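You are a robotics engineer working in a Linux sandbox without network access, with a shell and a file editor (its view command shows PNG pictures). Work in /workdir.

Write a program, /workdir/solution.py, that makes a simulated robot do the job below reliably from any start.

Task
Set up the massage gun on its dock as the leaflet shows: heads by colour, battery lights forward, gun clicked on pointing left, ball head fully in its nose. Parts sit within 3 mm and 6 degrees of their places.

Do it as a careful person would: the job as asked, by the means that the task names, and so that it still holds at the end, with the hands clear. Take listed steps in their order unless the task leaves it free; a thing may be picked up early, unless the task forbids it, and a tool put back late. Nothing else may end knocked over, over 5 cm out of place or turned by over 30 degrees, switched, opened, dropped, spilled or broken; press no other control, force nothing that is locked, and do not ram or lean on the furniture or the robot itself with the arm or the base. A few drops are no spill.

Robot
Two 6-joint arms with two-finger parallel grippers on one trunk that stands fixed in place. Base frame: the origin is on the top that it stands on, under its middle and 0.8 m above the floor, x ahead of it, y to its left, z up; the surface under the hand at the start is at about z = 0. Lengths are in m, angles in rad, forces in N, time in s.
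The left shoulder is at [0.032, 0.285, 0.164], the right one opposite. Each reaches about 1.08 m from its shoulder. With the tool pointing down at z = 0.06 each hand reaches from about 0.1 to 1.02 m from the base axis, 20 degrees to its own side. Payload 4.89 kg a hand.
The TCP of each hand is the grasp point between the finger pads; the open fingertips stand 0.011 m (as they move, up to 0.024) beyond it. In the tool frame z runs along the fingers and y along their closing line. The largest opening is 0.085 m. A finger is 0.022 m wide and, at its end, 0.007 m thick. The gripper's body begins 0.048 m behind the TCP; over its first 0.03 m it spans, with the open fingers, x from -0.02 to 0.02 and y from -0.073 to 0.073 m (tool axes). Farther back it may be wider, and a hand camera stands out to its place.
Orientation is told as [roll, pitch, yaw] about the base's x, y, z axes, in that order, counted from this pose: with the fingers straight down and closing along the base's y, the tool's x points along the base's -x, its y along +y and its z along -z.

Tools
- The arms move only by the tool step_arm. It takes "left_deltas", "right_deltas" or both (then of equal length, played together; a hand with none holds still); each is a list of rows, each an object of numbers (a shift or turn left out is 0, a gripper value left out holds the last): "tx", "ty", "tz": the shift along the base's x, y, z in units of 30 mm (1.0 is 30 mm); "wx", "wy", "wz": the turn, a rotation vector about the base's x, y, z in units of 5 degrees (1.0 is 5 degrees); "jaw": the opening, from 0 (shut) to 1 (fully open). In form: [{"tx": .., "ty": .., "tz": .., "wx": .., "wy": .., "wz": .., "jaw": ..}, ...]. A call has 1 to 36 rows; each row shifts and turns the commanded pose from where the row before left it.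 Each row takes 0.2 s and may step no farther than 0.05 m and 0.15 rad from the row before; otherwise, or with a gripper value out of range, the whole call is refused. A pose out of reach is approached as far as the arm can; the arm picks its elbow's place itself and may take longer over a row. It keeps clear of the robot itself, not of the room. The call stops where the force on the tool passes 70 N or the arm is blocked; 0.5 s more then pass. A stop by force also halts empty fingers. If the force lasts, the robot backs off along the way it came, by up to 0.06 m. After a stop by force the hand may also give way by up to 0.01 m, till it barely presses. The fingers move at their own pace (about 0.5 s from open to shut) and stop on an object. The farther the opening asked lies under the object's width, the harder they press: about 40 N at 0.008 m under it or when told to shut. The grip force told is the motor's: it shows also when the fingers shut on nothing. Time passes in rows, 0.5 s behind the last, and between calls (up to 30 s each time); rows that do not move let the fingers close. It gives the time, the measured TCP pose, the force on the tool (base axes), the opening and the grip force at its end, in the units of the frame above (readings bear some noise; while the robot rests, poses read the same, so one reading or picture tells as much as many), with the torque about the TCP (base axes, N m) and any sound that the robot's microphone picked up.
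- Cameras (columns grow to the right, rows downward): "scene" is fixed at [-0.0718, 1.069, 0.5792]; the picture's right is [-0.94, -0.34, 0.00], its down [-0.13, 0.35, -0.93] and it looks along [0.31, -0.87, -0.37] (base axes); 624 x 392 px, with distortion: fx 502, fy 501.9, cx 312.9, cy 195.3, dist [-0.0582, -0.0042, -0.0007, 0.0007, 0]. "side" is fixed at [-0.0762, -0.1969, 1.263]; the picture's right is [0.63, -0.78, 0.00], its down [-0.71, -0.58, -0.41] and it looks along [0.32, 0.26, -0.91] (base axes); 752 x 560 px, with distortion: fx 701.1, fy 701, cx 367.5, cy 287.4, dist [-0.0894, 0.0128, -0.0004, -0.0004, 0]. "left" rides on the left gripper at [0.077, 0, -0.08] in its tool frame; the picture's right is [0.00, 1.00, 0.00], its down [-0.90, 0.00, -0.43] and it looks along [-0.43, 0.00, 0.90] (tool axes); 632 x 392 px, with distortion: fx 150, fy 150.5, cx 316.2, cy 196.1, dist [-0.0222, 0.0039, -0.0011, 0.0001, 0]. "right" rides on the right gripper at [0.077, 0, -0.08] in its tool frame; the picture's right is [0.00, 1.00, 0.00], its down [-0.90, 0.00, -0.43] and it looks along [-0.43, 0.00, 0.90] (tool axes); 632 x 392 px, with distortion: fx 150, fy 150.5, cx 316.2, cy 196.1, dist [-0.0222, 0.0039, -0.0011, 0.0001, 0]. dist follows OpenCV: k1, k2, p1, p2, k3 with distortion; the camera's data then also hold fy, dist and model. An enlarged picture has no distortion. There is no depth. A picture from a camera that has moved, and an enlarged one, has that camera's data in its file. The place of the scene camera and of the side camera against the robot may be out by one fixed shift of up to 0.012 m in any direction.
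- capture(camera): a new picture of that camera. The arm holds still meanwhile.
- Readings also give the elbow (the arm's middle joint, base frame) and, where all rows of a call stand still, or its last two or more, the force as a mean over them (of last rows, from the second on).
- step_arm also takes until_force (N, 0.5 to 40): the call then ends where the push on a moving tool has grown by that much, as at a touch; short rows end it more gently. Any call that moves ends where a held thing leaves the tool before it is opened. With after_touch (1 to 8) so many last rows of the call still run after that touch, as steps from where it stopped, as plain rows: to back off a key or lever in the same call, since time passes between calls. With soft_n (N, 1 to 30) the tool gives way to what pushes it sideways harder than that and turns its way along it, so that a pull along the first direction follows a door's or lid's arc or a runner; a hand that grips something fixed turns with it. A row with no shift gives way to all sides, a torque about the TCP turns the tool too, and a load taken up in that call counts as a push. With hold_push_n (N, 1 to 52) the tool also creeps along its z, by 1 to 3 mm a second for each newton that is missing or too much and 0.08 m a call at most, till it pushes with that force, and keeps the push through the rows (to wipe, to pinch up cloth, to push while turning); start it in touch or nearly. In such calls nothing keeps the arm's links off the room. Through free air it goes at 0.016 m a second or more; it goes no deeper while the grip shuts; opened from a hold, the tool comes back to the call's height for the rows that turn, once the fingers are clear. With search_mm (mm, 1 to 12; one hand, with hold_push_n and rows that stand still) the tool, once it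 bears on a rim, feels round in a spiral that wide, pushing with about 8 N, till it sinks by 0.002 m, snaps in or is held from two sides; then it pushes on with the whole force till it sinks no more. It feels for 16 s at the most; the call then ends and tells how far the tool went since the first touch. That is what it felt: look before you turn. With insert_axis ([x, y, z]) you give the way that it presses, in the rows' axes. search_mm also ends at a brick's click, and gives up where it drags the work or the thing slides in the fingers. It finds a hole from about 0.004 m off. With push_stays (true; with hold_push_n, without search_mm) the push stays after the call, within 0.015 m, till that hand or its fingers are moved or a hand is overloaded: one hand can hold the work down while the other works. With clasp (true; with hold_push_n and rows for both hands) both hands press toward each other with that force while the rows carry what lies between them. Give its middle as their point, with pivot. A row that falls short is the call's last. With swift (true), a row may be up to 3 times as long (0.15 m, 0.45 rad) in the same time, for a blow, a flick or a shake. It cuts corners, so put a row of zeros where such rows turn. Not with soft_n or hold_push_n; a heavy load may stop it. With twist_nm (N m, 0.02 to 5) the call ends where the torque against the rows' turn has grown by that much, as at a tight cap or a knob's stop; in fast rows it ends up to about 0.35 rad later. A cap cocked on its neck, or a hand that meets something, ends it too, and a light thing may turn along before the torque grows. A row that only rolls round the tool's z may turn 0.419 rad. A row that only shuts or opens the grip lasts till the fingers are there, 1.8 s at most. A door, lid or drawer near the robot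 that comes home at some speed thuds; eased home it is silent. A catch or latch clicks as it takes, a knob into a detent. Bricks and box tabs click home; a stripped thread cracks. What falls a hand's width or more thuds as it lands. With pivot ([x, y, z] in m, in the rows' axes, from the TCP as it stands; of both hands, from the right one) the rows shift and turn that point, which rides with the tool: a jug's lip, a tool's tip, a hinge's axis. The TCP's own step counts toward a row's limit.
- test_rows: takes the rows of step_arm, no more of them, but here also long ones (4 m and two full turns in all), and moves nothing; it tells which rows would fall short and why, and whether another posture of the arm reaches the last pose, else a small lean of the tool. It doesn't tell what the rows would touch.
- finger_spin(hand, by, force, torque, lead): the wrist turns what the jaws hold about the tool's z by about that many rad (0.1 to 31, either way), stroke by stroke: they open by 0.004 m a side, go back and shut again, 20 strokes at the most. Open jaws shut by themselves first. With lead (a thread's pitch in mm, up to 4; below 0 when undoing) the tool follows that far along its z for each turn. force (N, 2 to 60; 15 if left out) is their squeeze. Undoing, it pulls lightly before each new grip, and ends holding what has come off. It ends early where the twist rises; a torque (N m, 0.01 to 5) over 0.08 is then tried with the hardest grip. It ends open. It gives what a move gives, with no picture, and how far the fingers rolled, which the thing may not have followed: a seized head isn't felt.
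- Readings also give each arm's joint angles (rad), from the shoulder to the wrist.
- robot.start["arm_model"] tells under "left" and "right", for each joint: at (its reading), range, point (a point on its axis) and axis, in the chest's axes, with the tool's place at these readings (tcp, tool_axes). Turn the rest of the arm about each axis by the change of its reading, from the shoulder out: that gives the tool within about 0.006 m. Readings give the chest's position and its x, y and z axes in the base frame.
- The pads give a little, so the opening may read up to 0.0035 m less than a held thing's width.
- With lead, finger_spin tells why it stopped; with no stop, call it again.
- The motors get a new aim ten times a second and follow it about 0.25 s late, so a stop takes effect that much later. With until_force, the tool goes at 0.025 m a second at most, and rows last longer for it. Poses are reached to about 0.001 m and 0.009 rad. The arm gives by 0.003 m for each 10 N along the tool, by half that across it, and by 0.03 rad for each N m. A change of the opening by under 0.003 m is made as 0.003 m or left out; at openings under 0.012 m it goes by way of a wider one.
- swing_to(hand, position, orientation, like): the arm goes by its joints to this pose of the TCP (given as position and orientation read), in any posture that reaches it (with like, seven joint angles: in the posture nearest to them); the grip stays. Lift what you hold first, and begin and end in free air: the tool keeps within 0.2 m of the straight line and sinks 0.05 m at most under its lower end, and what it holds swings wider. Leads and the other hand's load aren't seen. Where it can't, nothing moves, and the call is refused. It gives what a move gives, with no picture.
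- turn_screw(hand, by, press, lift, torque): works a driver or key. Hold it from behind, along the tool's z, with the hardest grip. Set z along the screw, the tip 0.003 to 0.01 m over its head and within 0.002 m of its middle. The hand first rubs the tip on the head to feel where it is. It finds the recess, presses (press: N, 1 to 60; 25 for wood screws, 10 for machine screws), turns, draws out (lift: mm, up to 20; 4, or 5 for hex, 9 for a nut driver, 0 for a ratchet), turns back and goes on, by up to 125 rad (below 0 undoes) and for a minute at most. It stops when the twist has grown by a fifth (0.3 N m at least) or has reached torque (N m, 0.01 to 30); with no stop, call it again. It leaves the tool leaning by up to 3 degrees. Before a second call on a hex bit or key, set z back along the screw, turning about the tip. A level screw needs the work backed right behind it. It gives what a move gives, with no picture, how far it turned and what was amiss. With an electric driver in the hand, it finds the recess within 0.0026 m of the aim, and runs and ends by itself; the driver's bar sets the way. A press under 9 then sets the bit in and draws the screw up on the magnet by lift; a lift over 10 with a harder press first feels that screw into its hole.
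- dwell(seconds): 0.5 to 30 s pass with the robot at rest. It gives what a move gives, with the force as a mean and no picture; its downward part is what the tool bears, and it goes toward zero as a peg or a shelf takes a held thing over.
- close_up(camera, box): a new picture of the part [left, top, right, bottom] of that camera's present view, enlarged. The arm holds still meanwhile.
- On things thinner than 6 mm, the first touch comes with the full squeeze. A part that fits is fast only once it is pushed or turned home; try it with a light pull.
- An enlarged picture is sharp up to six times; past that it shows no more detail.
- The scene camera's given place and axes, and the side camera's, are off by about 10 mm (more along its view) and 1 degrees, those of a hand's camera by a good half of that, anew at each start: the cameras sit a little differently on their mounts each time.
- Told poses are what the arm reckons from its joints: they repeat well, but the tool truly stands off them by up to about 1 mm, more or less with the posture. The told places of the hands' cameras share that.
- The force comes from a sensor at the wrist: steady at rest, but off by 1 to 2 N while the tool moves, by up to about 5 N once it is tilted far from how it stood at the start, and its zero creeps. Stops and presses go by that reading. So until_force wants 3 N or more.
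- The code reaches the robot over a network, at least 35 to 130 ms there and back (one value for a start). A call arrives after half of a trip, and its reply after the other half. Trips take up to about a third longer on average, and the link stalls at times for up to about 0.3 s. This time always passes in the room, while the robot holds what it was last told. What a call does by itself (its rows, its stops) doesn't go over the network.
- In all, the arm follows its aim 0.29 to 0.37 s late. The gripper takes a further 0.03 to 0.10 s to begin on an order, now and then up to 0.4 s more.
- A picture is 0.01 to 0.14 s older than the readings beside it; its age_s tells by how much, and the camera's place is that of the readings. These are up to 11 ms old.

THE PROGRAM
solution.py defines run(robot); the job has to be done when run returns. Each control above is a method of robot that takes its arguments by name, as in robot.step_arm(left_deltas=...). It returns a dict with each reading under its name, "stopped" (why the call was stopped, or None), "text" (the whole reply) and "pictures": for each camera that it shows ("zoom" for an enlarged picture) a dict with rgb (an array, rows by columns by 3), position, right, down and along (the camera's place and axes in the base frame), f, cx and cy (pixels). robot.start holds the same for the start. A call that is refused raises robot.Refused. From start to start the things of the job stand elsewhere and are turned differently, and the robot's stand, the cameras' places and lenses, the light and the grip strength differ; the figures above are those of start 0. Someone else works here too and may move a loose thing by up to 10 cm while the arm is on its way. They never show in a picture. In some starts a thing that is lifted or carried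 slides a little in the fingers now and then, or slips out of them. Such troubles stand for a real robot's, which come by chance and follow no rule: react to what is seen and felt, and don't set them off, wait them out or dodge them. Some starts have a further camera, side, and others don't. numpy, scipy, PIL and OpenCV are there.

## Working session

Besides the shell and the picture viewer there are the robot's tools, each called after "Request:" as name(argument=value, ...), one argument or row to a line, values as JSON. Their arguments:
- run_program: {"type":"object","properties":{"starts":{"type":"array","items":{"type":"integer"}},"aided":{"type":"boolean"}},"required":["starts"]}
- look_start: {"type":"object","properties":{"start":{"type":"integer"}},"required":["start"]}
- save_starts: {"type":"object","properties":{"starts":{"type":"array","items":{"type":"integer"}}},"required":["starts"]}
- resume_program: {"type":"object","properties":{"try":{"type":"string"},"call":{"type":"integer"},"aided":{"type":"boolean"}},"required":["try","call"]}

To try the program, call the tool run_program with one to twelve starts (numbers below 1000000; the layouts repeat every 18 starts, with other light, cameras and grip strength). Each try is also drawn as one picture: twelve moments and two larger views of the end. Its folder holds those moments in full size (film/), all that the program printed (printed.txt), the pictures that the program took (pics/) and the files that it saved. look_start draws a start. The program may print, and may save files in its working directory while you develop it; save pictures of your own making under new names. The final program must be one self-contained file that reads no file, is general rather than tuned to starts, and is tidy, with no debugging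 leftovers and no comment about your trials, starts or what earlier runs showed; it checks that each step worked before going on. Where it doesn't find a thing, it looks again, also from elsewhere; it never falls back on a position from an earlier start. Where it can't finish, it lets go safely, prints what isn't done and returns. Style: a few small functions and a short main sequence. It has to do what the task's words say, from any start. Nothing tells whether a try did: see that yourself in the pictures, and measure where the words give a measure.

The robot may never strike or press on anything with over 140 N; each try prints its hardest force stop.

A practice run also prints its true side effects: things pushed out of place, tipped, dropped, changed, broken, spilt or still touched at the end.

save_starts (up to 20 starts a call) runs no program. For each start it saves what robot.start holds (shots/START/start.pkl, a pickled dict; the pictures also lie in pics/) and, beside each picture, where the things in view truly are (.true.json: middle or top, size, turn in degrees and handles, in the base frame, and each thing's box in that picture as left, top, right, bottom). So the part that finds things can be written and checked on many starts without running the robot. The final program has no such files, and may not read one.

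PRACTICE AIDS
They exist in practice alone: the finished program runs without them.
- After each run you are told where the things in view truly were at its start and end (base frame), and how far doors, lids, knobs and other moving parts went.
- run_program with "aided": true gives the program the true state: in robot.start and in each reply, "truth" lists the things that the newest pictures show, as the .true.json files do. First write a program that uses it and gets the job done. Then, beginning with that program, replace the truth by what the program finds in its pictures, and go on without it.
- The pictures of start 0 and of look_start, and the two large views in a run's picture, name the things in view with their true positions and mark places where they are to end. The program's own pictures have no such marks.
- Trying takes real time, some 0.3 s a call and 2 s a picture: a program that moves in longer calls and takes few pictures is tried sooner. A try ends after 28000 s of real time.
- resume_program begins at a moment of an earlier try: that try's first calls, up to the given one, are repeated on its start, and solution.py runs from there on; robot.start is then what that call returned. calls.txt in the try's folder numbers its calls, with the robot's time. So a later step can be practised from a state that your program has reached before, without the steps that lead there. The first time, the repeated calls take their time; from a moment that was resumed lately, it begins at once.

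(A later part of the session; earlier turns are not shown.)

```bash
cd /workdir; cat src/h_bench.py src/i_job.py dev/spy.py; cat dev/build.sh
```

```text
# ---------------------------------------------------------------- keeping track

STATIONS = [(0, 30, -120, -110), (0, 30, -20, 0), (0, 0, 0, 110),
            (0.23, 35, 180, 180), (0.23, 35, 90, 180), (0.23, 35, 0, 0), (0.23, 35, -100, 0)]
HAUNTS = MM * np.array([(x, y, 40) for x in (0, -170, 120) for y in (0, -200, 200, -380, 380)])
SPACE = MM * np.mgrid[-280:190:7, -480:480:7, -4:185:7].reshape(3, -1).T


class Bench:
    """The two hands, and where the things were last seen. One hand works while the other is parked."""

    def __init__(self, robot):
        self.hands = [Hand(robot, 'left'), Hand(robot, 'right')]
        self.hand, self.places, self.traces = self.hands[0], {}, {}
        self.seated, self.lost, self.clicked = set(), set(), False

    def solids(self, *without):
        return [(solid, place) for thing, place in self.places.items() if thing not in without for solid in thing.solids]

    def obstacles(self, *without):
        return self.solids(*without) + [(solid, self.places[BOARD]) for solid in KEEP_OUT]

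    def wary(self):
        """The obstacles for a hand that looks about, and can't be sure where the loose parts are."""
        return self.obstacles() + [(UNSEEN, self.places[BOARD])]

    def seat(self, part):
        return self.places[part.base] @ part.seat

    def use(self, hand):
        if hand is not self.hand:
            self.hand.travel(parking(self.hand.side), self.wary())
        self.hand = hand
        return hand

    def note(self, thing, place):
        """Records where a thing is; what sits on it goes along."""
        for rider in (part for part in self.seated if part.base is thing and thing in self.places):
            self.note(rider, place @ inverse(self.places[thing]) @ self.places[rider])
        self.places[thing] = place

    def forget(self, part):
        if part in self.places:
            self.traces[part] = part.centre(self.places.pop(part))
        self.seated.discard(part)

    def confirm(self, thing, views, spread, held=()):
        """Whether the views show a thing close to where it should be; if so its place is refined."""
        fit = Fit(thing, self.places[thing], views, self.solids(thing) + list(held), spread)
        if fit.share > 0.45 and fit.matched > 40:
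            self.note(thing, fit.place)
            return True
        return False

    def review(self, views):
        """Forgets the loose parts that the views show to be gone, and tells whether there were any."""
        fits = {part: Fit(part, self.places[part], views, self.solids(part), play(2, 3), reaches=(3, 1))
                for part in PARTS if part in self.places and part not in self.seated}
        gone = [part for part, fit in fits.items() if fit.share < 0.3 and fit.visible > 3 * part.radius / MM]
        for part in gone:
            self.forget(part)
        return bool(gone)

    def identify(self, views):
        """Finds in the views what it can of the parts whose places aren't known."""
        for part in (part for part in PARTS if part not in self.places):
            points = carry(self.places[BOARD], SPACE)
            points = points[clearance(np.insert(points, 3, 0, 1)[:, None], self.solids()) > 4 * MM]
            fit = find(part, views, points, self.solids())
            if fit and fit.merit > 0.48:
                self.places[part] = fit.place
                self.lost.discard(part)

    def look_round(self, centre, radius, bearings, slant=35):
        """Views of a place from several sides."""
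        if centre[1] * self.hand.side < -0.15:
            self.use(self.hands[int(centre[1] < 0)])
        return [view for bearing in bearings
                for view in self.hand.look(centre, radius, 0.17 + radius, slant, bearing, self.wary())]

    def search(self, wanted):
        """Looks for a part where it was last, then farther and farther away; others that have moved turn up on the way."""
        haunts = carry(self.places[BOARD], HAUNTS)
        near = self.traces.get(wanted, haunts[0])
        for centre in [np.r_[near[:2], 0.05], *haunts[np.argsort(length(haunts - near))]]:
            views = self.look_round(centre, 0.16, (180, 90, 0, -90))
            self.review(views)
            self.identify(views)
            if wanted in self.places:
                return
        self.lost.add(wanted)
        raise Trouble(f'the {wanted.name} is nowhere to be seen')

    def follow_dock(self, views, held=()):
        """Refines the dock's place, finding it anew if it has been moved."""
        if not self.confirm(DOCK, views, play((4, 4, 0.3), (0.05, 0.05, 2)), held):
            x, y = self.places[DOCK][:2, 3, None] + np.arange(-0.12, 0.12, 0.012)
            fit = find_level(DOCK, self.look_round(self.places[DOCK][:3, 3], 0.2, (180, 0)), DOCK_TOP, x, y, range(-40, 41, 10))
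            if fit.share > 0.5:
                self.note(DOCK, fit.place)
            raise Trouble('the dock was not seen where it had been')

    def is_home(self, part, within=2.8 * MM):
        """Whether a part was last seen well within the allowed distance and angle of its seat."""
        if part not in self.places or part.base not in self.places:
            return False
        place, seats = self.places[part], self.seat(part) @ part.alike
        turn = np.min(abs((heading(inverse(seats) @ place) + 180) % 360 - 180)) if part.fold != ROUND else 0
        return apart(place, seats[0])[0] < within and angle(place[:3, 2], seats[0, :3, 2]) < 6 and turn < 4.5


def find_board(bench):
    """Raises both hands, and finds the dock and the board from above."""
    left, right = bench.hands
    right.go(shifted(right.pose, UP * max(0.38 - right.pose[2, 3], 0)), parking(right.side))
    left.go(shifted(left.pose, UP * max(0.38 - left.pose[2, 3], 0)))
    for y in (0, 0.2, -0.15):
        left.go(shifted(DOWN, [0.38, y, 0.38]))
        views, around = [left.snap(np.array([0.32, y, 0]), 0.3)], np.arange(-0.18, 0.18, 0.012)
        dock = find_level(DOCK, views, DOCK_TOP, 0.3 + around, y + 1.5 * around, range(-40, 41, 10))
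        board = find_level(BOARD, views, BOARD_TOP, dock.place[0, 3] + around, dock.place[1, 3] + around, range(-16, 17, 8))
        if dock.share > 0.7 and board.share > 0.45:
            bench.places.update({DOCK: level(dock.place, DOCK_TOP), BOARD: level(board.place, BOARD_TOP)})
            return
    raise Trouble('the dock is nowhere to be seen')


def survey(bench, hand):
    """Pictures the middle of the board and the hand's own end of it, and calibrates the hand's camera on the dock."""
    bench.use(hand)
    for _ in range(3):
        middle, central, outer = carry(bench.places[BOARD], 0.04 * UP[None])[0], [], []
        for out, slant, bearing, yaw in STATIONS:
            aim = middle + [0, out * hand.side, 0]
            for view in hand.look(aim, 0.15, 0.32, slant, bearing * hand.side, bench.wary(), yaw * hand.side):
                central.append(hand.snap(middle, 0.15) if out else view)
                outer += [view] * bool(out)
        dock = calibrate(hand.camera, central, bench.places[DOCK], [])
        if dock is not None:
            bench.places[DOCK] = dock
            board = Fit(BOARD, bench.places[BOARD], central + outer, bench.solids(BOARD), play(10, 2), reaches=(12, 6, 3, 1))
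            bench.places[BOARD] = level(board.place, BOARD_TOP)
            return central + outer
        with contextlib.suppress(Trouble):
            bench.follow_dock(central[-1:])
    raise Trouble(f'the {hand.name} camera could not be calibrated')


# ---------------------------------------------------------------- handling

PECKS = MM * np.array([(0, 0, 0), (0, 0, 0), (1.6, 0, 0), (-1.6, 0, 0), (0, 1.6, 0), (0, -1.6, 0),
                       (2, 2, 0), (-2, -2, 0), (2, -2, 0), (-2, 2, 0)])
HOVER = 12 * MM


def holding(hand, move):
    return abs(hand.read('width') - move.width + MM) < 4 * MM


def withdraw(hand):
    hand.go(hand.pose @ BACK, within=5 * MM)


def let_go(hand, move):
    hand.jaws(move.width + 2 * GAP)
    hand.load = np.zeros((0, 4))
    withdraw(hand)


def pick(bench, part, move):
    """Takes a part and lifts it clear, having made sure that it and its neighbours are still where they were."""
    hand, centre = bench.use(move.hand), part.centre(move.start)
    hand.jaws(move.width + 2 * GAP)
    hand.travel(move.start @ move.grasp @ BACK, bench.obstacles())
    bench.note(part, move.start)
    there = bench.confirm(part, [hand.snap(centre, part.radius + 0.015)], play((3, 3, 0.5), (0.7, 0.7, 2)))
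    if not there or length(part.centre(bench.places[part]) - centre) > 4 * MM:
        bench.forget(part)
        raise Trouble(f'the {part.name} is not where it was')
    if bench.review([hand.snap(centre, 0.15)]):
        raise Trouble(f'something near the {part.name} has moved')
    target, out = bench.places[part] @ move.grasp, way_out(bench, part, move.start)
    hand.go(target @ pose(-0.05 * UP), within=MM)
    missed = hand.feel(target, 6) > 2.5 * MM
    bench.forget(part)
    if missed:
        withdraw(hand)
        raise Trouble(f'the fingers met something on their way to the {part.name}')
    hand.jaws(move.width - 9 * MM)
    if not holding(hand, move):
        let_go(hand, move)
        raise Trouble(f'the fingers did not close on the {part.name}')
    hand.load = placed(inverse(move.grasp), bulk(part))
    hand.go(shifted(hand.pose, out * (part.depth + HOVER)), within=5 * MM)


def way_out(bench, part, place):
    """The direction in which a part leaves a pose: along its own axis from its seat, else upward."""
    return place[:3, 2] if part.base in bench.places and apart(place, bench.seat(part))[0] < 0.02 else UP


def gauge(bench, part, move, grasp):
    """The tool's pose in the frame of the held part, as the hand's camera shows it."""
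    hand, guess = move.hand, move.hand.pose @ inverse(grasp)
    views, frame = [hand.snap(part.centre(guess), part.radius + 0.012)], hand.pose @ pose(0.012 * UP)
    slid = breed(part, np.array([guess] * 16), views, play((6, 0, 6), (0, 12, 0)), frame)
    firm, loose = (Fit(part, start, views, bench.solids(), play((1.5, 1, 1.5), (0.7, 2, 0.7)), frame) for start in (guess, slid))
    fit = loose if loose.merit > firm.merit + 0.08 else firm
    if not holding(hand, move) or fit.share < 0.25:
        raise Trouble(f'the {part.name} has slipped')
    hand.load = placed(inverse(hand.pose) @ fit.place, bulk(part))
    return inverse(fit.place) @ hand.pose


def aim(bench, part, base, goal, grasp):
    """Where a held part has to go, by a fresh look at the dock and at what takes the part."""
    hand, on_base = bench.hand, inverse(bench.places[base]) @ goal
    held = [(solid, hand.pose @ inverse(grasp)) for solid in part.solids]
    if base is not BOARD:
        bench.follow_dock([hand.snap(np.r_[goal[:2, 3], DOCK_TOP], 0.11)], held)
    if base is GUN and not bench.confirm(GUN, [hand.snap(goal[:3, 3], 0.06)], play(1, 0.7), held):
        raise Trouble('the gun was not seen where it had been')
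    return bench.places[base] @ on_base


def put(bench, part, move, goal):
    """Brings a held part to a pose, feels it in, trying round about if it lands on a rim, and lets go."""
    hand, grasp, out = move.hand, move.grasp, way_out(bench, part, goal)
    base = BOARD if out is UP else part.base
    force, beyond = (3, 10 * MM) if base is GUN else (6, 4 * MM)
    hand.travel(shifted(goal, out * (part.depth + HOVER)) @ grasp, bench.obstacles())
    for peck in PECKS:
        grasp = gauge(bench, part, move, grasp)
        goal = aim(bench, part, base, goal, grasp)
        target = goal @ pose(peck) @ grasp
        if leeway(hand.side, target[None], gripper(move.width), bench.obstacles())[0] < -MM:
            raise Trouble(f'the {part.name} has slid too far in the fingers')
        hand.go(shifted(target, out * (part.depth + 5 * MM)), within=MM)
        hand.clicked = False
        hand.feel(shifted(target, -out * beyond), force, MM)
        short = (hand.pose[:3, 3] - target[:3, 3]) @ out
        if short < 4 * MM:
            break
        hand.go(shifted(target, out * (part.depth + HOVER)))
    else:
        raise Trouble(f'the {part.name} would not go in')
    if base is GUN and short < 0:
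        hand.feel(shifted(hand.pose, -out * short), 10, MM)
    bench.clicked |= base is BATTERY and hand.clicked
    bench.places[part] = goal
    let_go(hand, move)


def press_gun(bench):
    """Presses the gun onto the battery with the shut fingertips till it clicks."""
    top = bench.places[GUN] @ pose([0, 0, 0.088 + fingertip(0)])
    tools = top @ spin('z', [0, 90, 180, 270]) @ DOWN
    costs = [effort(hand, tools, np.zeros(4), bench.obstacles(GUN)) + (hand is not bench.hand) for hand in bench.hands]
    side, turn = np.unravel_index(np.argmin(costs), (2, 4))
    hand, tool = bench.use(bench.hands[side]), tools[turn]
    hand.jaws(0)
    hand.travel(tool @ pose(-0.015 * UP), bench.obstacles())
    hand.feel(tool @ pose(6 * MM * UP), 4, MM)
    touched, hand.clicked = apart(hand.pose, tool)[0] < 4 * MM, False
    for _ in range(12):
        if not touched or hand.clicked or length(hand.read('contact_force')) > 58:
            break
        hand.send([{'tz': -0.05}, {'tz': -0.05}, {}])
    bench.clicked = hand.clicked
    hand.send([{'tz': 0.3}] * 3)
    withdraw(hand)
    hand.jaws(0.085)


def inspect(bench, parts):
    """Looks at parts from two sides, and records which of them sit in their seats."""
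    centre = np.mean([part.centre(bench.places[part]) for part in parts], 0)
    radius = 0.11 + 0.005 * len(parts)
    views = bench.look_round(centre, radius, (180, 70 * np.sign(centre[1] - bench.places[DOCK][1, 3])), 42)
    bench.follow_dock(views)
    for part in parts:
        bench.seated.discard(part)
        if not bench.confirm(part, views, play(3, 6)) or part is BATTERY and lit(bench.places[part], views) < 0.3:
            bench.forget(part)
        elif bench.is_home(part):
            bench.seated.add(part)
    bench.review(views)


def transfer(bench, part, move):
    """Carries out a move. If the part can't be put down at its goal it goes back to where it was."""
    try:
        pick(bench, part, move)
        put(bench, part, move, move.goal)
    except Trouble:
        if len(move.hand.load):
            set_down(bench, part, move)
        raise
    inspect(bench, [part])


def set_down(bench, part, move):
    """Frees the hand: the part goes back to its old place or, failing that, is lowered to where it touches."""
    hand = move.hand
    if holding(hand, move):
        with contextlib.suppress(Trouble):
            put(bench, part, move, move.start)
    if len(hand.load):
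        if holding(hand, move):
            hand.feel(shifted(hand.pose, -UP * (hand.pose[2, 3] - 0.035)), 4, 3 * MM)
        let_go(hand, move)
    bench.forget(part)


def make_room(bench, part):
    """Moves aside the nearest loose neighbour of a part that the fingers can't get at."""
    centre = part.centre(bench.places[part])
    loose = {other: length(other.centre(bench.places[other]) - centre) - other.radius
             for other in PARTS if other in bench.places and other not in bench.seated and other is not part}
    for other in sorted(loose, key=loose.get)[:3]:
        places = rests(bench, other)
        places = places[length(other.centre(places) - centre) > 0.15][:120]
        move = cheapest(transfers(bench, other, bench.places[other] @ other.alike, places)) if len(places) else cheapest([])
        if loose[other] < 0.08 and move.cost < np.inf:
            return transfer(bench, other, move)
    raise Trouble(f'the fingers cannot get at the {part.name}')


def is_done(bench, part):
    return part in bench.seated and (part is not GUN or bench.clicked)


def advance(bench, part):
    """Takes the next step toward having a part in its seat."""
    missing = [other for other in PARTS if other not in bench.places and other not in bench.lost]
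    if missing:
        bench.search(missing[0])
    elif part is GUN and bench.is_home(GUN, 4.5 * MM) and not bench.clicked:
        press_gun(bench)
        inspect(bench, [GUN])
    elif bench.is_home(part):
        inspect(bench, [part])
    elif (move := plan(bench, part)).cost < np.inf:
        transfer(bench, part, move)
    else:
        make_room(bench, part)


def install(bench, part):
    """Works on a part till it sits in its seat, or too much has gone wrong."""
    for _ in range(10):
        if is_done(bench, part) or part in bench.lost or part.base is not DOCK and not is_done(bench, part.base):
            return
        try:
            advance(bench, part)
        except Trouble as trouble:
            print(f'{part.name}: {trouble}')


def run(robot):
    bench = Bench(robot)
    try:
        find_board(bench)
        bench.identify([view for hand in bench.hands for view in survey(bench, hand)])
        for _ in range(3):
            for part in PARTS:
                install(bench, part)
            with contextlib.suppress(Trouble):
                inspect(bench, [part for part in PARTS if part in bench.seated] or [DOCK])
            if all(is_done(bench, part) for part in PARTS):
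                break
        bench.hand.travel(parking(bench.hand.side), bench.wary())
    except (Trouble, robot.Refused) as trouble:
        print(f'Stopped: {trouble}')
    undone = [part.name for part in PARTS if not is_done(bench, part)]
    print('Not done: ' + ', '.join(undone) if undone else 'The massage gun is set up.')


# ======== development wrapper
import pickle,time,traceback
_run=run
_N={t:('battery pack' if t is BATTERY else 'massage gun' if t is GUN else t.name.replace(' head',' massage head')) for t in PARTS}; _N[DOCK]='charging dock'
_S=dict(calls=0,truth={},bench=None,t0=time.time(),views=[],clock=0); _log=open('log.txt','w',buffering=1)
def log(*a): print('[%d %.0fs]'%(_S['calls'],time.time()-_S['t0']),*a,file=_log)
def r1(v): return np.round(v,1).tolist()
def err(th,place):
    tr=_S['truth'].get(_N.get(th))
    if not tr: return ''
    dy=(heading(place)+(-90 if th is DOCK else 0)-tr['yaw']+180/th.fold)%(360/th.fold)-180/th.fold
    return 'err %s tilt %.1f/%d%s'%(r1((th.centre(place)-tr['centre'])*1000),angle(place[:3,2],UP),tr['tilt'],'' if th.fold==ROUND else ' dyaw %.1f'%dy)
class Spy:
    def __init__(s,robot): s.r=robot; s.start=robot.start; s.Refused=robot.Refused
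    def step_arm(s,**k):
        r=s.r.step_arm(**k); _S['calls']+=1; h='left' if 'left_deltas' in k else 'right'
        if r['stopped'] or r.get('heard'): log('   reply',h,str(r['stopped'])[:70],r.get('heard'),'F',r[h+'_contact_force'],'at',r[h+'_position'],'w',r[h+'_width'])
        return r
    def close_up(s,**k):
        r=s.r.close_up(**k); _S['calls']+=1
        for t in r.get('truth',[]): _S['truth'][t['name']]=t
        return r
def wrap(owner,name,after=None,before=None):
    f=globals()[name] if owner is None else getattr(owner,name)
    def g(*a,**k):
        if before: before(*a,**k)
        try: r=f(*a,**k)
        except Trouble as e:
            if not getattr(e,'told',0): log('!! TROUBLE in',name,':',e); e.told=1
            raise
        if after: after(r,*a,**k)
        return r
    if owner is None: globals()[name]=g
    else: setattr(owner,name,g)
def state(b): return dict(places={t.name:p for t,p in b.places.items()},seated=[t.name for t in b.seated],clicked=b.clicked,hand=b.hand.name,cams=[dict(h.camera.__dict__) for h in b.hands],traces={t.name:p for t,p in b.traces.items()})
def keep(b): pickle.dump(state(b),open('state_%d.pkl'%_S['calls'],'wb'))
def _snap(v,h,c,r):
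    v.no=_S['calls']
    pickle.dump(dict(hand=h.name,png=cv2.imencode('.png',_S['pic']['rgb'])[1],pic={k:x for k,x in _S['pic'].items() if k!='rgb'},tool=h.pose,width=h.read('width'),target=c,cam=dict(h.camera.__dict__),truth=dict(_S['truth']),state=state(_S['bench'])),open('view_%d.pkl'%v.no,'wb'))
wrap(View,'__init__',lambda r,v,p,*a:_S.update(pic=p))
wrap(Hand,'snap',_snap)
wrap(Bench,'__init__',lambda r,b,robot:_S.update(bench=b))
wrap(Fit,'__init__',lambda r,f,*a,**k:_S.update(fit=f,fits=(_S.get('fits',[])+[f])[-2:]))
wrap(Bench,'confirm',lambda r,b,th,views,*a,**k:log('  confirm',th.name,r,[v.no for v in views],'share %.2f vis %d'%(_S['fit'].share,_S['fit'].visible),err(th,_S['fit'].place)))
wrap(Bench,'review',lambda r,b,views:r and log('  REVIEW: gone',[t.name for t in PARTS if t not in b.places],[v.no for v in views]))
wrap(Bench,'search',before=lambda b,w:log('search',w.name))
wrap(None,'find',lambda f,th,views,*a:log('  find',th.name,len(views),f and 'merit %.2f %s at %s'%(f.merit,err(th,f.place),th.centre(f.place).round(3).tolist())))
wrap(None,'calibrate',lambda r,c,*a:log('calibrate',r1(c.error[:3]*1000),np.degrees(c.error[3:]).round(2).tolist(),r is not None and err(DOCK,r)))
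def _mv(b,p,m):
    A,B=m.start@m.grasp,m.goal@m.grasp; keep(b)
    log('== MOVE',p.name,m.hand.name,'cost %.1f w %.0f lean %.0f/%.0f'%(m.cost,m.width*1000,angle(A[:3,2],-UP),angle(B[:3,2],-UP)),'from',p.centre(m.start).round(3).tolist(),'to',p.centre(m.goal).round(3).tolist(),'cam',r1(B[:3,0]))
wrap(None,'transfer',before=_mv)
wrap(None,'pick',lambda r,b,p,m:log('  picked w',m.hand.read('width'),'grip',m.hand.read('gripper_force')))
def _g(g,b,p,m,old):
    d=inverse(m.grasp)@g; e=inverse(g)@m.grasp; o=(inverse(g)@np.r_[0,0,0,1]-inverse(m.grasp)@np.r_[0,0,0,1])[:3]
    log('  gauge [%d]'%_S['calls'],'shares',[round(float(f.share),2) for f in _S['fits']],'vis %d'%_S['fit'].visible,'tip shift',r1(o*1000),'rot',r1(np.degrees(Rotation.from_matrix(e[:3,:3]).as_rotvec())),err(p,m.hand.pose@inverse(g)))
wrap(None,'gauge',_g)
wrap(Hand,'feel',lambda r,h,t,f,*a:log('  feel short %.1f'%(r*1000),'off',r1((h.pose[:3,3]-t[:3,3])*1000),'F',h.read('contact_force')))
def _ins(r,b,parts):
    for p in parts:
        if p in b.places and p in PARTS:
            d=inverse(b.seat(p))@b.places[p]; tr=_S['truth'].get(_N[p],{})
            log('  inspected',p.name,'seated' if p in b.seated else 'NOT SEATED',r1(d[:3,3]*1000),'tilt %.1f yaw %.1f'%(angle(d[:3,2],UP),(heading(d)+180/p.fold)%(360/p.fold)-180/p.fold),'| true',tr.get('centre'),tr.get('yaw'),tr.get('tilt'))
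    keep(b)
wrap(None,'inspect',_ins)
wrap(None,'press_gun',lambda r,b:log('  pressed, clicked',b.clicked),lambda b:(keep(b),log('== PRESS')))
for _n in ('put','aim','advance','survey','find_board','make_room','set_down'): wrap(None,_n)
def run(robot):
    if globals().get('RESUME'):
        def find_board(b):
            st=RESUME; T={t.name:t for t in PARTS+[DOCK,BOARD]}
            b.places={T[k]:np.array(v) for k,v in st['places'].items()}; b.seated={T[k] for k in st['seated']}; b.clicked=st['clicked']; b.hand=b.hands[st['hand']=='right']
            b.traces={T[k]:np.array(v) for k,v in st['traces'].items()}
            for h,c in zip(b.hands,st['cams']): h.camera.error=np.array(c['error']); h.camera.gains=np.float32(c['gains'])
        globals().update(find_board=find_board,survey=lambda b,h:[])
    try: _run(Spy(robot))
    except Exception: log(traceback.format_exc()); raise
    log('END')
#!/bin/sh
# usage: dev/build.sh [extra dev files appended]
cd /workdir && cat src/*.py "$@" | python3 -c "import sys; open('solution.py','w').write(sys.stdin.read().rstrip()+'\n')" && python3 -c "import ast;ast.parse(open('solution.py').read())" && wc -l solution.py
```

```bash
cd /workdir; ls runs runs/017_start4 | head -40; sed -n 125,240p runs/017_start4/log.txt | cut -c1-220; cat runs/017_start4/printed.txt
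```

```text
runs:
002_start4
003_start15
005_start4
006_start4
007_start4
008_start4
009_start4
010_start4
011_start4
012_start4
013_start108
013_start114
014_start4
015_start110
015_start113
015_start114
015_start117
015_start119
015_start123
016_start188
016_start189
016_start191
016_start192
016_start193
016_start196
016_start197
017_start4

runs/017_start4:
calls.txt
film
film.png
log.txt
pics
printed.txt
solution.py
state_105.pkl
state_126.pkl
state_147.pkl
[261 675s]   gauge [261] shares [0.9, 0.9] vis 157 tip shift [0.6, 0.4, -0.0] rot [0.0, 0.1, -0.2] err [-0.8, 0.2, -0.2] tilt 89.9/90
[262 676s]   confirm dock True [262] share 1.00 vis 281 err [-0.8, -0.3, 0.3] tilt 0.1/0 dyaw -0.1
[263 677s]   confirm gun True [263] share 0.76 vis 362 err [-1.0, 0.1, 0.7] tilt 0.2/0 dyaw 0.3
[266 693s]    reply left stopped in row 29 (left hand): the force on the tool changed by as muc None F [-0.4, 0.4, 0.2] at [0.262, 0.1895, 0.1705] w 0.0357
[266 693s]   feel short 7.0 off [-0.4, 7.0, 0.5] F [-0.4, 0.4, 0.2]
[267 697s]   feel short 0.5 off [0.0, -0.2, -0.4] F [-0.1, 0.3, -0.8]
[273 712s]   confirm dock True [271, 273] share 0.98 vis 911 err [-0.2, -0.4, 0.3] tilt 0.1/0 dyaw -0.0
[273 712s]   confirm ball head True [271, 273] share 0.85 vis 353 err [-1.0, 0.1, 0.2] tilt 95.3/95
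[273 712s]   inspected ball head seated [0.3, -0.4, 1.3] tilt 5.4 yaw -1.8 | true [0.263, 0.179, 0.159] 157.0 95
[277 725s]   confirm dock True [275, 277] share 0.98 vis 1778 err [-0.6, -0.3, 0.1] tilt 0.1/0 dyaw -0.0
[277 726s]   confirm fork head True [275, 277] share 0.84 vis 392 err [-1.4, 0.3, -1.3] tilt 0.5/0 dyaw -0.3
[277 726s]   confirm bullet head True [275, 277] share 0.71 vis 287 err [-0.9, -0.4, -0.7] tilt 4.5/0
[277 726s]   confirm flat head True [275, 277] share 0.81 vis 257 err [-1.0, -0.3, -0.8] tilt 0.6/0
[277 726s]   confirm spiked head True [275, 277] share 0.85 vis 236 err [-1.2, 0.6, -1.1] tilt 2.1/0 dyaw 1.4
[277 726s]   confirm cushion head True [275, 277] share 0.83 vis 132 err [-0.2, -0.8, -2.0] tilt 1.2/0
[277 726s]   confirm wedge head True [275, 277] share 0.79 vis 154 err [-1.3, 0.0, 0.6] tilt 1.6/0 dyaw -0.2
[277 726s]   confirm battery True [275, 277] share 0.84 vis 137 err [-1.2, -0.0, -0.5] tilt 0.7/0 dyaw -1.6
[277 726s]   confirm gun True [275, 277] share 0.87 vis 1182 err [-0.3, 0.8, 0.2] tilt 0.3/0 dyaw -0.1
[277 726s]   confirm ball head True [275, 277] share 0.98 vis 235 err [-1.4, 0.2, -0.3] tilt 95.4/95
[277 726s]   inspected fork head seated [-0.8, 0.2, -0.6] tilt 0.4 yaw -0.3 | true [0.295, -0.102, 0.059] -90.0 0
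[277 726s]   inspected bullet head NOT SEATED [-2.7, -2.2, -0.5] tilt 4.4 yaw 0.3 | true [0.294, -0.044, 0.059] -88.0 0
[277 726s]   inspected flat head seated [-0.0, -0.2, -0.7] tilt 0.7 yaw 0.1 | true [0.294, 0.012, 0.049] -99.0 0
[277 726s]   inspected spiked head seated [-1.9, -0.5, -0.5] tilt 2.0 yaw 0.4 | true [0.236, -0.102, 0.053] -91.0 0
[277 726s]   inspected cushion head seated [0.3, -0.1, -1.9] tilt 1.1 yaw -0.7 | true [0.236, -0.045, 0.053] -77.0 0
[277 726s]   inspected wedge head seated [-0.0, 0.2, 0.6] tilt 1.7 yaw -0.1 | true [0.236, 0.012, 0.058] -90.0 0
[277 726s]   inspected battery seated [-0.2, 0.0, -0.6] tilt 0.8 yaw -0.6 | true [0.265, 0.088, 0.065] -89.0 0
[277 726s]   inspected gun seated [-0.6, 0.3, 0.7] tilt 0.9 yaw 1.6 | true [0.264, 0.1, 0.141] -89.0 0
[277 726s]   inspected ball head seated [0.2, -0.6, 0.8] tilt 5.6 yaw -1.7 | true [0.263, 0.179, 0.159] 157.0 95
[277 727s] == MOVE bullet head left cost 2.2 w 25 lean 5/0 from [0.293, -0.044, 0.058] to [0.293, -0.045, 0.059] cam [0.5, 0.9, 0.0]
[281 739s]   confirm bullet head True [281] share 0.56 vis 124 err [-0.8, -0.6, -0.6] tilt 4.0/0
[286 745s]   feel short 0.3 off [-0.1, 0.0, -0.3] F [-1.5, 0.1, 0.6]
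[288 752s]   picked w 0.0253 grip 41.8
[290 755s]   gauge [290] shares [0.64, 0.53] vis 178 tip shift [-1.0, 0.9, -0.5] rot [-0.7, -1.1, -0.0] err [0.0, -0.8, -0.7] tilt 1.2/3
[291 756s]   confirm dock True [291] share 0.97 vis 650 err [-0.2, 0.1, 0.4] tilt 0.1/0 dyaw 0.0
[293 769s]    reply left stopped in row 28 (left hand): the force on the tool changed by as muc None F [-0.7, 0.0, 0.7] at [0.2936, -0.0454, 0.0767] w 0.0253
[293 769s]   feel short 3.1 off [0.0, -0.5, 3.0] F [-0.7, 0.0, 0.7]
[299 784s]   confirm dock True [297, 299] share 0.96 vis 1917 err [-0.3, 0.0, 0.1] tilt 0.1/0 dyaw -0.1
[299 784s]   confirm bullet head True [297, 299] share 0.75 vis 239 err [-0.3, -0.5, -0.6] tilt 1.3/0
[299 784s]   inspected bullet head seated [0.9, -0.7, -0.6] tilt 1.3 yaw 0.2 | true [0.294, -0.045, 0.059] -88.0 0
[303 793s]   confirm dock True [301, 303] share 0.97 vis 1653 err [-0.2, -0.1, -0.0] tilt 0.1/0 dyaw -0.1
[303 793s]   confirm fork head True [301, 303] share 0.82 vis 349 err [0.2, 0.7, -1.2] tilt 0.4/0 dyaw -0.3
[303 793s]   confirm bullet head True [301, 303] share 0.72 vis 295 err [-0.3, 0.2, -0.5] tilt 3.7/0
[303 793s]   confirm flat head True [301, 303] share 0.76 vis 237 err [-0.8, 0.0, -0.9] tilt 0.3/0
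[303 793s]   confirm spiked head True [301, 303] share 0.76 vis 217 err [-0.6, 1.1, -1.3] tilt 3.6/0 dyaw 1.0
[303 793s]   confirm cushion head True [301, 303] share 0.74 vis 145 err [0.5, -1.0, -2.8] tilt 0.5/0
[303 793s]   confirm wedge head True [301, 303] share 0.67 vis 144 err [-0.7, -0.9, 1.0] tilt 3.2/0 dyaw -1.2
[303 794s]   confirm battery True [301, 303] share 0.88 vis 123 err [-0.6, -0.3, -0.5] tilt 0.4/0 dyaw -3.0
[303 794s]   confirm gun True [301, 303] share 0.88 vis 1062 err [0.3, 0.8, 0.1] tilt 0.3/0 dyaw -0.2
[303 794s]   confirm ball head True [301, 303] share 0.94 vis 109 err [-0.8, 0.2, -0.5] tilt 95.8/95
[303 794s]   inspected fork head seated [-1.0, 0.6, -0.4] tilt 0.4 yaw -0.2 | true [0.294, -0.102, 0.059] -90.0 0
[303 794s]   inspected bullet head seated [-2.3, -1.0, -0.2] tilt 3.6 yaw 0.1 | true [0.294, -0.045, 0.059] -88.0 0
[303 794s]   inspected flat head seated [-0.2, -0.8, -0.7] tilt 0.3 yaw 0.0 | true [0.294, 0.012, 0.049] -99.0 0
[303 794s]   inspected spiked head NOT SEATED [-2.9, -0.2, -0.6] tilt 3.6 yaw 0.1 | true [0.236, -0.102, 0.053] -91.0 0
[303 794s]   inspected cushion head seated [0.9, 0.5, -2.6] tilt 0.5 yaw -1.3 | true [0.236, -0.045, 0.053] -77.0 0
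[303 794s]   inspected wedge head seated [2.4, 0.3, 1.2] tilt 3.3 yaw -1.1 | true [0.236, 0.012, 0.058] -90.0 0
[303 794s]   inspected battery seated [0.5, -0.5, -0.4] tilt 0.4 yaw -2.0 | true [0.265, 0.088, 0.065] -89.0 0
[303 794s]   inspected gun seated [-0.7, -0.2, 0.6] tilt 0.6 yaw 2.8 | true [0.264, 0.1, 0.141] -89.0 0
[303 794s]   inspected ball head NOT SEATED [0.3, -0.4, 0.7] tilt 6.2 yaw -0.2 | true [0.263, 0.179, 0.159] 158.0 95
[303 795s] == MOVE spiked head left cost 1.3 w 32 lean 4/0 from [0.235, -0.101, 0.052] to [0.236, -0.102, 0.052] cam [-0.5, 0.9, 0.0]
[307 804s]   confirm spiked head True [307] share 0.54 vis 137 err [-0.0, 0.7, -1.3] tilt 3.7/0 dyaw 0.8
[310 808s]   feel short 1.2 off [0.9, 0.4, -0.8] F [0.0, -0.6, 0.5]
[312 812s]   picked w 0.0315 grip 34.0
[314 816s]   gauge [314] shares [0.62, 0.39] vis 199 tip shift [-1.0, -0.5, -1.2] rot [0.8, -1.6, -0.2] err [0.2, 0.6, -0.7] tilt 1.9/5 dyaw 0.1
[315 817s]   confirm dock True [315] share 0.99 vis 715 err [-0.1, 0.4, 0.3] tilt 0.1/0 dyaw -0.1
[317 823s]    reply left stopped in row 11 (left hand): the force on the tool changed by as muc None F [-0.2, -0.4, 0.9] at [0.2361, -0.1021, 0.0927] w 0.0315
[317 823s]   feel short 19.3 off [0.3, 0.1, 19.3] F [-0.2, -0.4, 0.9]
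[319 826s]   gauge [319] shares [0.71, 0.54] vis 183 tip shift [-1.5, -1.5, -1.8] rot [1.9, -2.5, -0.3] err [-0.5, -0.1, -0.7] tilt 1.8/4 dyaw 0.2
[320 827s]   confirm dock True [320] share 1.00 vis 714 err [-0.5, 0.2, 0.5] tilt 0.1/0 dyaw -0.1
[323 835s]    reply left stopped in row 12 (left hand): the force on the tool changed by as muc None F [-0.5, -0.2, 0.7] at [0.236, -0.1028, 0.0924] w 0.0315
[323 835s]   feel short 19.4 off [0.4, -0.2, 19.4] F [-0.5, -0.2, 0.7]
[325 839s]   gauge [325] shares [0.77, 0.7] vis 162 tip shift [-1.8, -2.0, -2.2] rot [2.9, -2.9, -0.5] err [-0.4, -0.3, -0.3] tilt 1.4/3 dyaw 0.2
[326 840s]   confirm dock True [326] share 1.00 vis 698 err [-0.2, 0.0, 0.5] tilt 0.1/0 dyaw -0.0
[328 846s]    reply left stopped in row 12 (left hand): the force on the tool changed by as muc None F [-0.1, 0.1, 0.8] at [0.2353, -0.1035, 0.0925] w 0.0315
[328 846s]   feel short 19.9 off [1.1, 0.0, 19.8] F [-0.1, 0.1, 0.8]
[330 849s]   gauge [330] shares [0.78, 0.7] vis 164 tip shift [-1.7, -2.3, -2.2] rot [3.4, -3.1, -0.5] err [0.1, 0.4, 0.4] tilt 0.7/1 dyaw 0.4
[331 850s]   confirm dock True [331] share 0.99 vis 660 err [-0.3, 0.0, 0.4] tilt 0.1/0 dyaw -0.1
[335 867s]    reply left stopped in row 27 (left hand): the force on the tool changed by as muc None F [-1.5, -0.8, 0.6] at [0.2365, -0.1025, 0.0764] w 0.0315
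[335 867s]   feel short 3.9 off [-0.6, 0.4, 3.9] F [-1.5, -0.8, 0.6]
[341 878s]   confirm dock True [339, 341] share 0.99 vis 2278 err [-0.1, 0.2, 0.2] tilt 0.1/0 dyaw -0.0
[341 878s]   confirm spiked head True [339, 341] share 0.60 vis 272 err [-0.6, -1.3, -0.9] tilt 4.0/0 dyaw 0.0
[341 878s]   inspected spiked head seated [2.4, 1.1, -0.4] tilt 4.0 yaw 0.1 | true [0.237, -0.101, 0.053] -90.0 0
[341 879s] == MOVE ball head left cost 0.7 w 36 lean 6/0 from [0.262, 0.179, 0.158] to [0.263, 0.179, 0.162] cam [0.0, -1.0, -0.0]
[344 886s]   confirm ball head True [344] share 0.97 vis 123 err [-1.3, 0.6, -0.4] tilt 95.6/95
[349 892s]   feel short 0.8 off [-0.8, 0.0, 0.0] F [-0.9, -0.4, -0.1]
[351 896s]   picked w 0.0357 grip 33.9
[353 899s]   gauge [353] shares [0.9, 0.9] vis 156 tip shift [0.5, 0.2, 0.3] rot [0.0, -0.1, -0.3] err [-0.6, -0.1, -0.3] tilt 89.9/90
[354 900s]   confirm dock True [354] share 1.00 vis 271 err [-0.8, -0.2, 0.1] tilt 0.1/0 dyaw -0.1
[355 901s]   confirm gun True [355] share 0.81 vis 326 err [-1.6, 0.2, 0.5] tilt 0.1/0 dyaw -0.2
[358 914s]    reply left stopped in row 28 (left hand): the force on the tool changed by as muc None F [-0.6, 0.0, 0.1] at [0.2602, 0.1904, 0.1706] w 0.0357
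[358 914s]   feel short 7.9 off [-0.9, 7.8, 0.7] F [-0.6, 0.0, 0.1]
[359 917s]   feel short 0.9 off [0.4, 0.4, -0.6] F [-0.2, -0.8, -1.2]
[365 932s]   confirm dock True [363, 365] share 0.97 vis 917 err [-0.4, -0.3, 0.2] tilt 0.1/0 dyaw -0.1
[365 932s]   confirm ball head True [363, 365] share 0.85 vis 354 err [-0.5, 0.2, -0.1] tilt 95.5/96
[365 932s]   inspected ball head seated [0.2, -0.6, 1.4] tilt 5.6 yaw -1.8 | true [0.261, 0.179, 0.159] 159.0 96
[369 945s]   confirm dock True [367, 369] share 0.98 vis 1889 err [-0.3, -0.2, 0.3] tilt 0.1/0 dyaw -0.0
[369 945s]   confirm fork head True [367, 369] share 0.85 vis 384 err [-1.1, 0.5, -1.1] tilt 0.9/0 dyaw -0.5
[369 945s]   confirm bullet head True [367, 369] share 0.81 vis 298 err [-0.8, 0.3, -0.2] tilt 5.1/0
[369 946s]   confirm flat head True [367, 369] share 0.81 vis 256 err [-0.7, -0.1, -0.5] tilt 0.6/0
[369 946s]   confirm spiked head True [367, 369] share 0.83 vis 235 err [-1.4, 1.0, -0.9] tilt 2.4/0 dyaw -0.3
[369 946s]   confirm cushion head True [367, 369] share 0.83 vis 133 err [1.0, -1.6, -2.7] tilt 0.6/0
[369 946s]   confirm wedge head True [367, 369] share 0.76 vis 152 err [-1.5, -0.0, 2.0] tilt 2.7/0 dyaw -0.7
[369 946s]   confirm battery True [367, 369] share 0.83 vis 142 err [-0.7, -0.2, -0.1] tilt 0.6/0 dyaw -2.1
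[369 946s]   confirm gun True [367, 369] share 0.89 vis 1233 err [-0.1, 0.7, 0.3] tilt 0.3/0 dyaw -0.1
[369 946s]   confirm ball head True [367, 369] share 0.96 vis 235 err [-0.3, 0.4, -0.2] tilt 95.7/96
[369 946s]   inspected fork head seated [-1.2, -0.0, -0.6] tilt 0.8 yaw -0.4 | true [0.295, -0.102, 0.059] -90.0 0
[369 946s]   inspected bullet head NOT SEATED [-3.3, -1.8, -0.2] tilt 5.0 yaw -0.1 | true [0.294, -0.045, 0.059] -88.0 0
[369 946s]   inspected flat head seated [-0.3, -0.2, -0.7] tilt 0.7 yaw 0.1 | true [0.294, 0.012, 0.049] -99.0 0
[369 946s]   inspected spiked head seated [-2.2, -0.7, -0.6] tilt 2.3 yaw -0.3 | true [0.237, -0.102, 0.053] -90.0 0
[369 946s]   inspected cushion head NOT SEATED [1.2, 1.1, -3.0] tilt 0.5 yaw -1.3 | true [0.236, -0.045, 0.053] -77.0 0
[369 946s]   inspected wedge head seated [0.7, 0.0, 1.7] tilt 2.8 yaw -0.7 | true [0.236, 0.012, 0.058] -90.0 0
[369 946s]   inspected battery seated [-0.1, 0.1, -0.4] tilt 0.8 yaw -0.1 | true [0.265, 0.088, 0.065] -88.0 0
[369 946s]   inspected gun seated [-0.7, 0.3, 0.4] tilt 0.8 yaw 2.0 | true [0.264, 0.1, 0.141] -88.0 0
[369 946s]   inspected ball head NOT SEATED [0.4, -0.5, 1.1] tilt 6.0 yaw -1.3 | true [0.261, 0.179, 0.159] 159.0 96
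[370 952s] END
Not done: bullet head, cushion head, ball head
```

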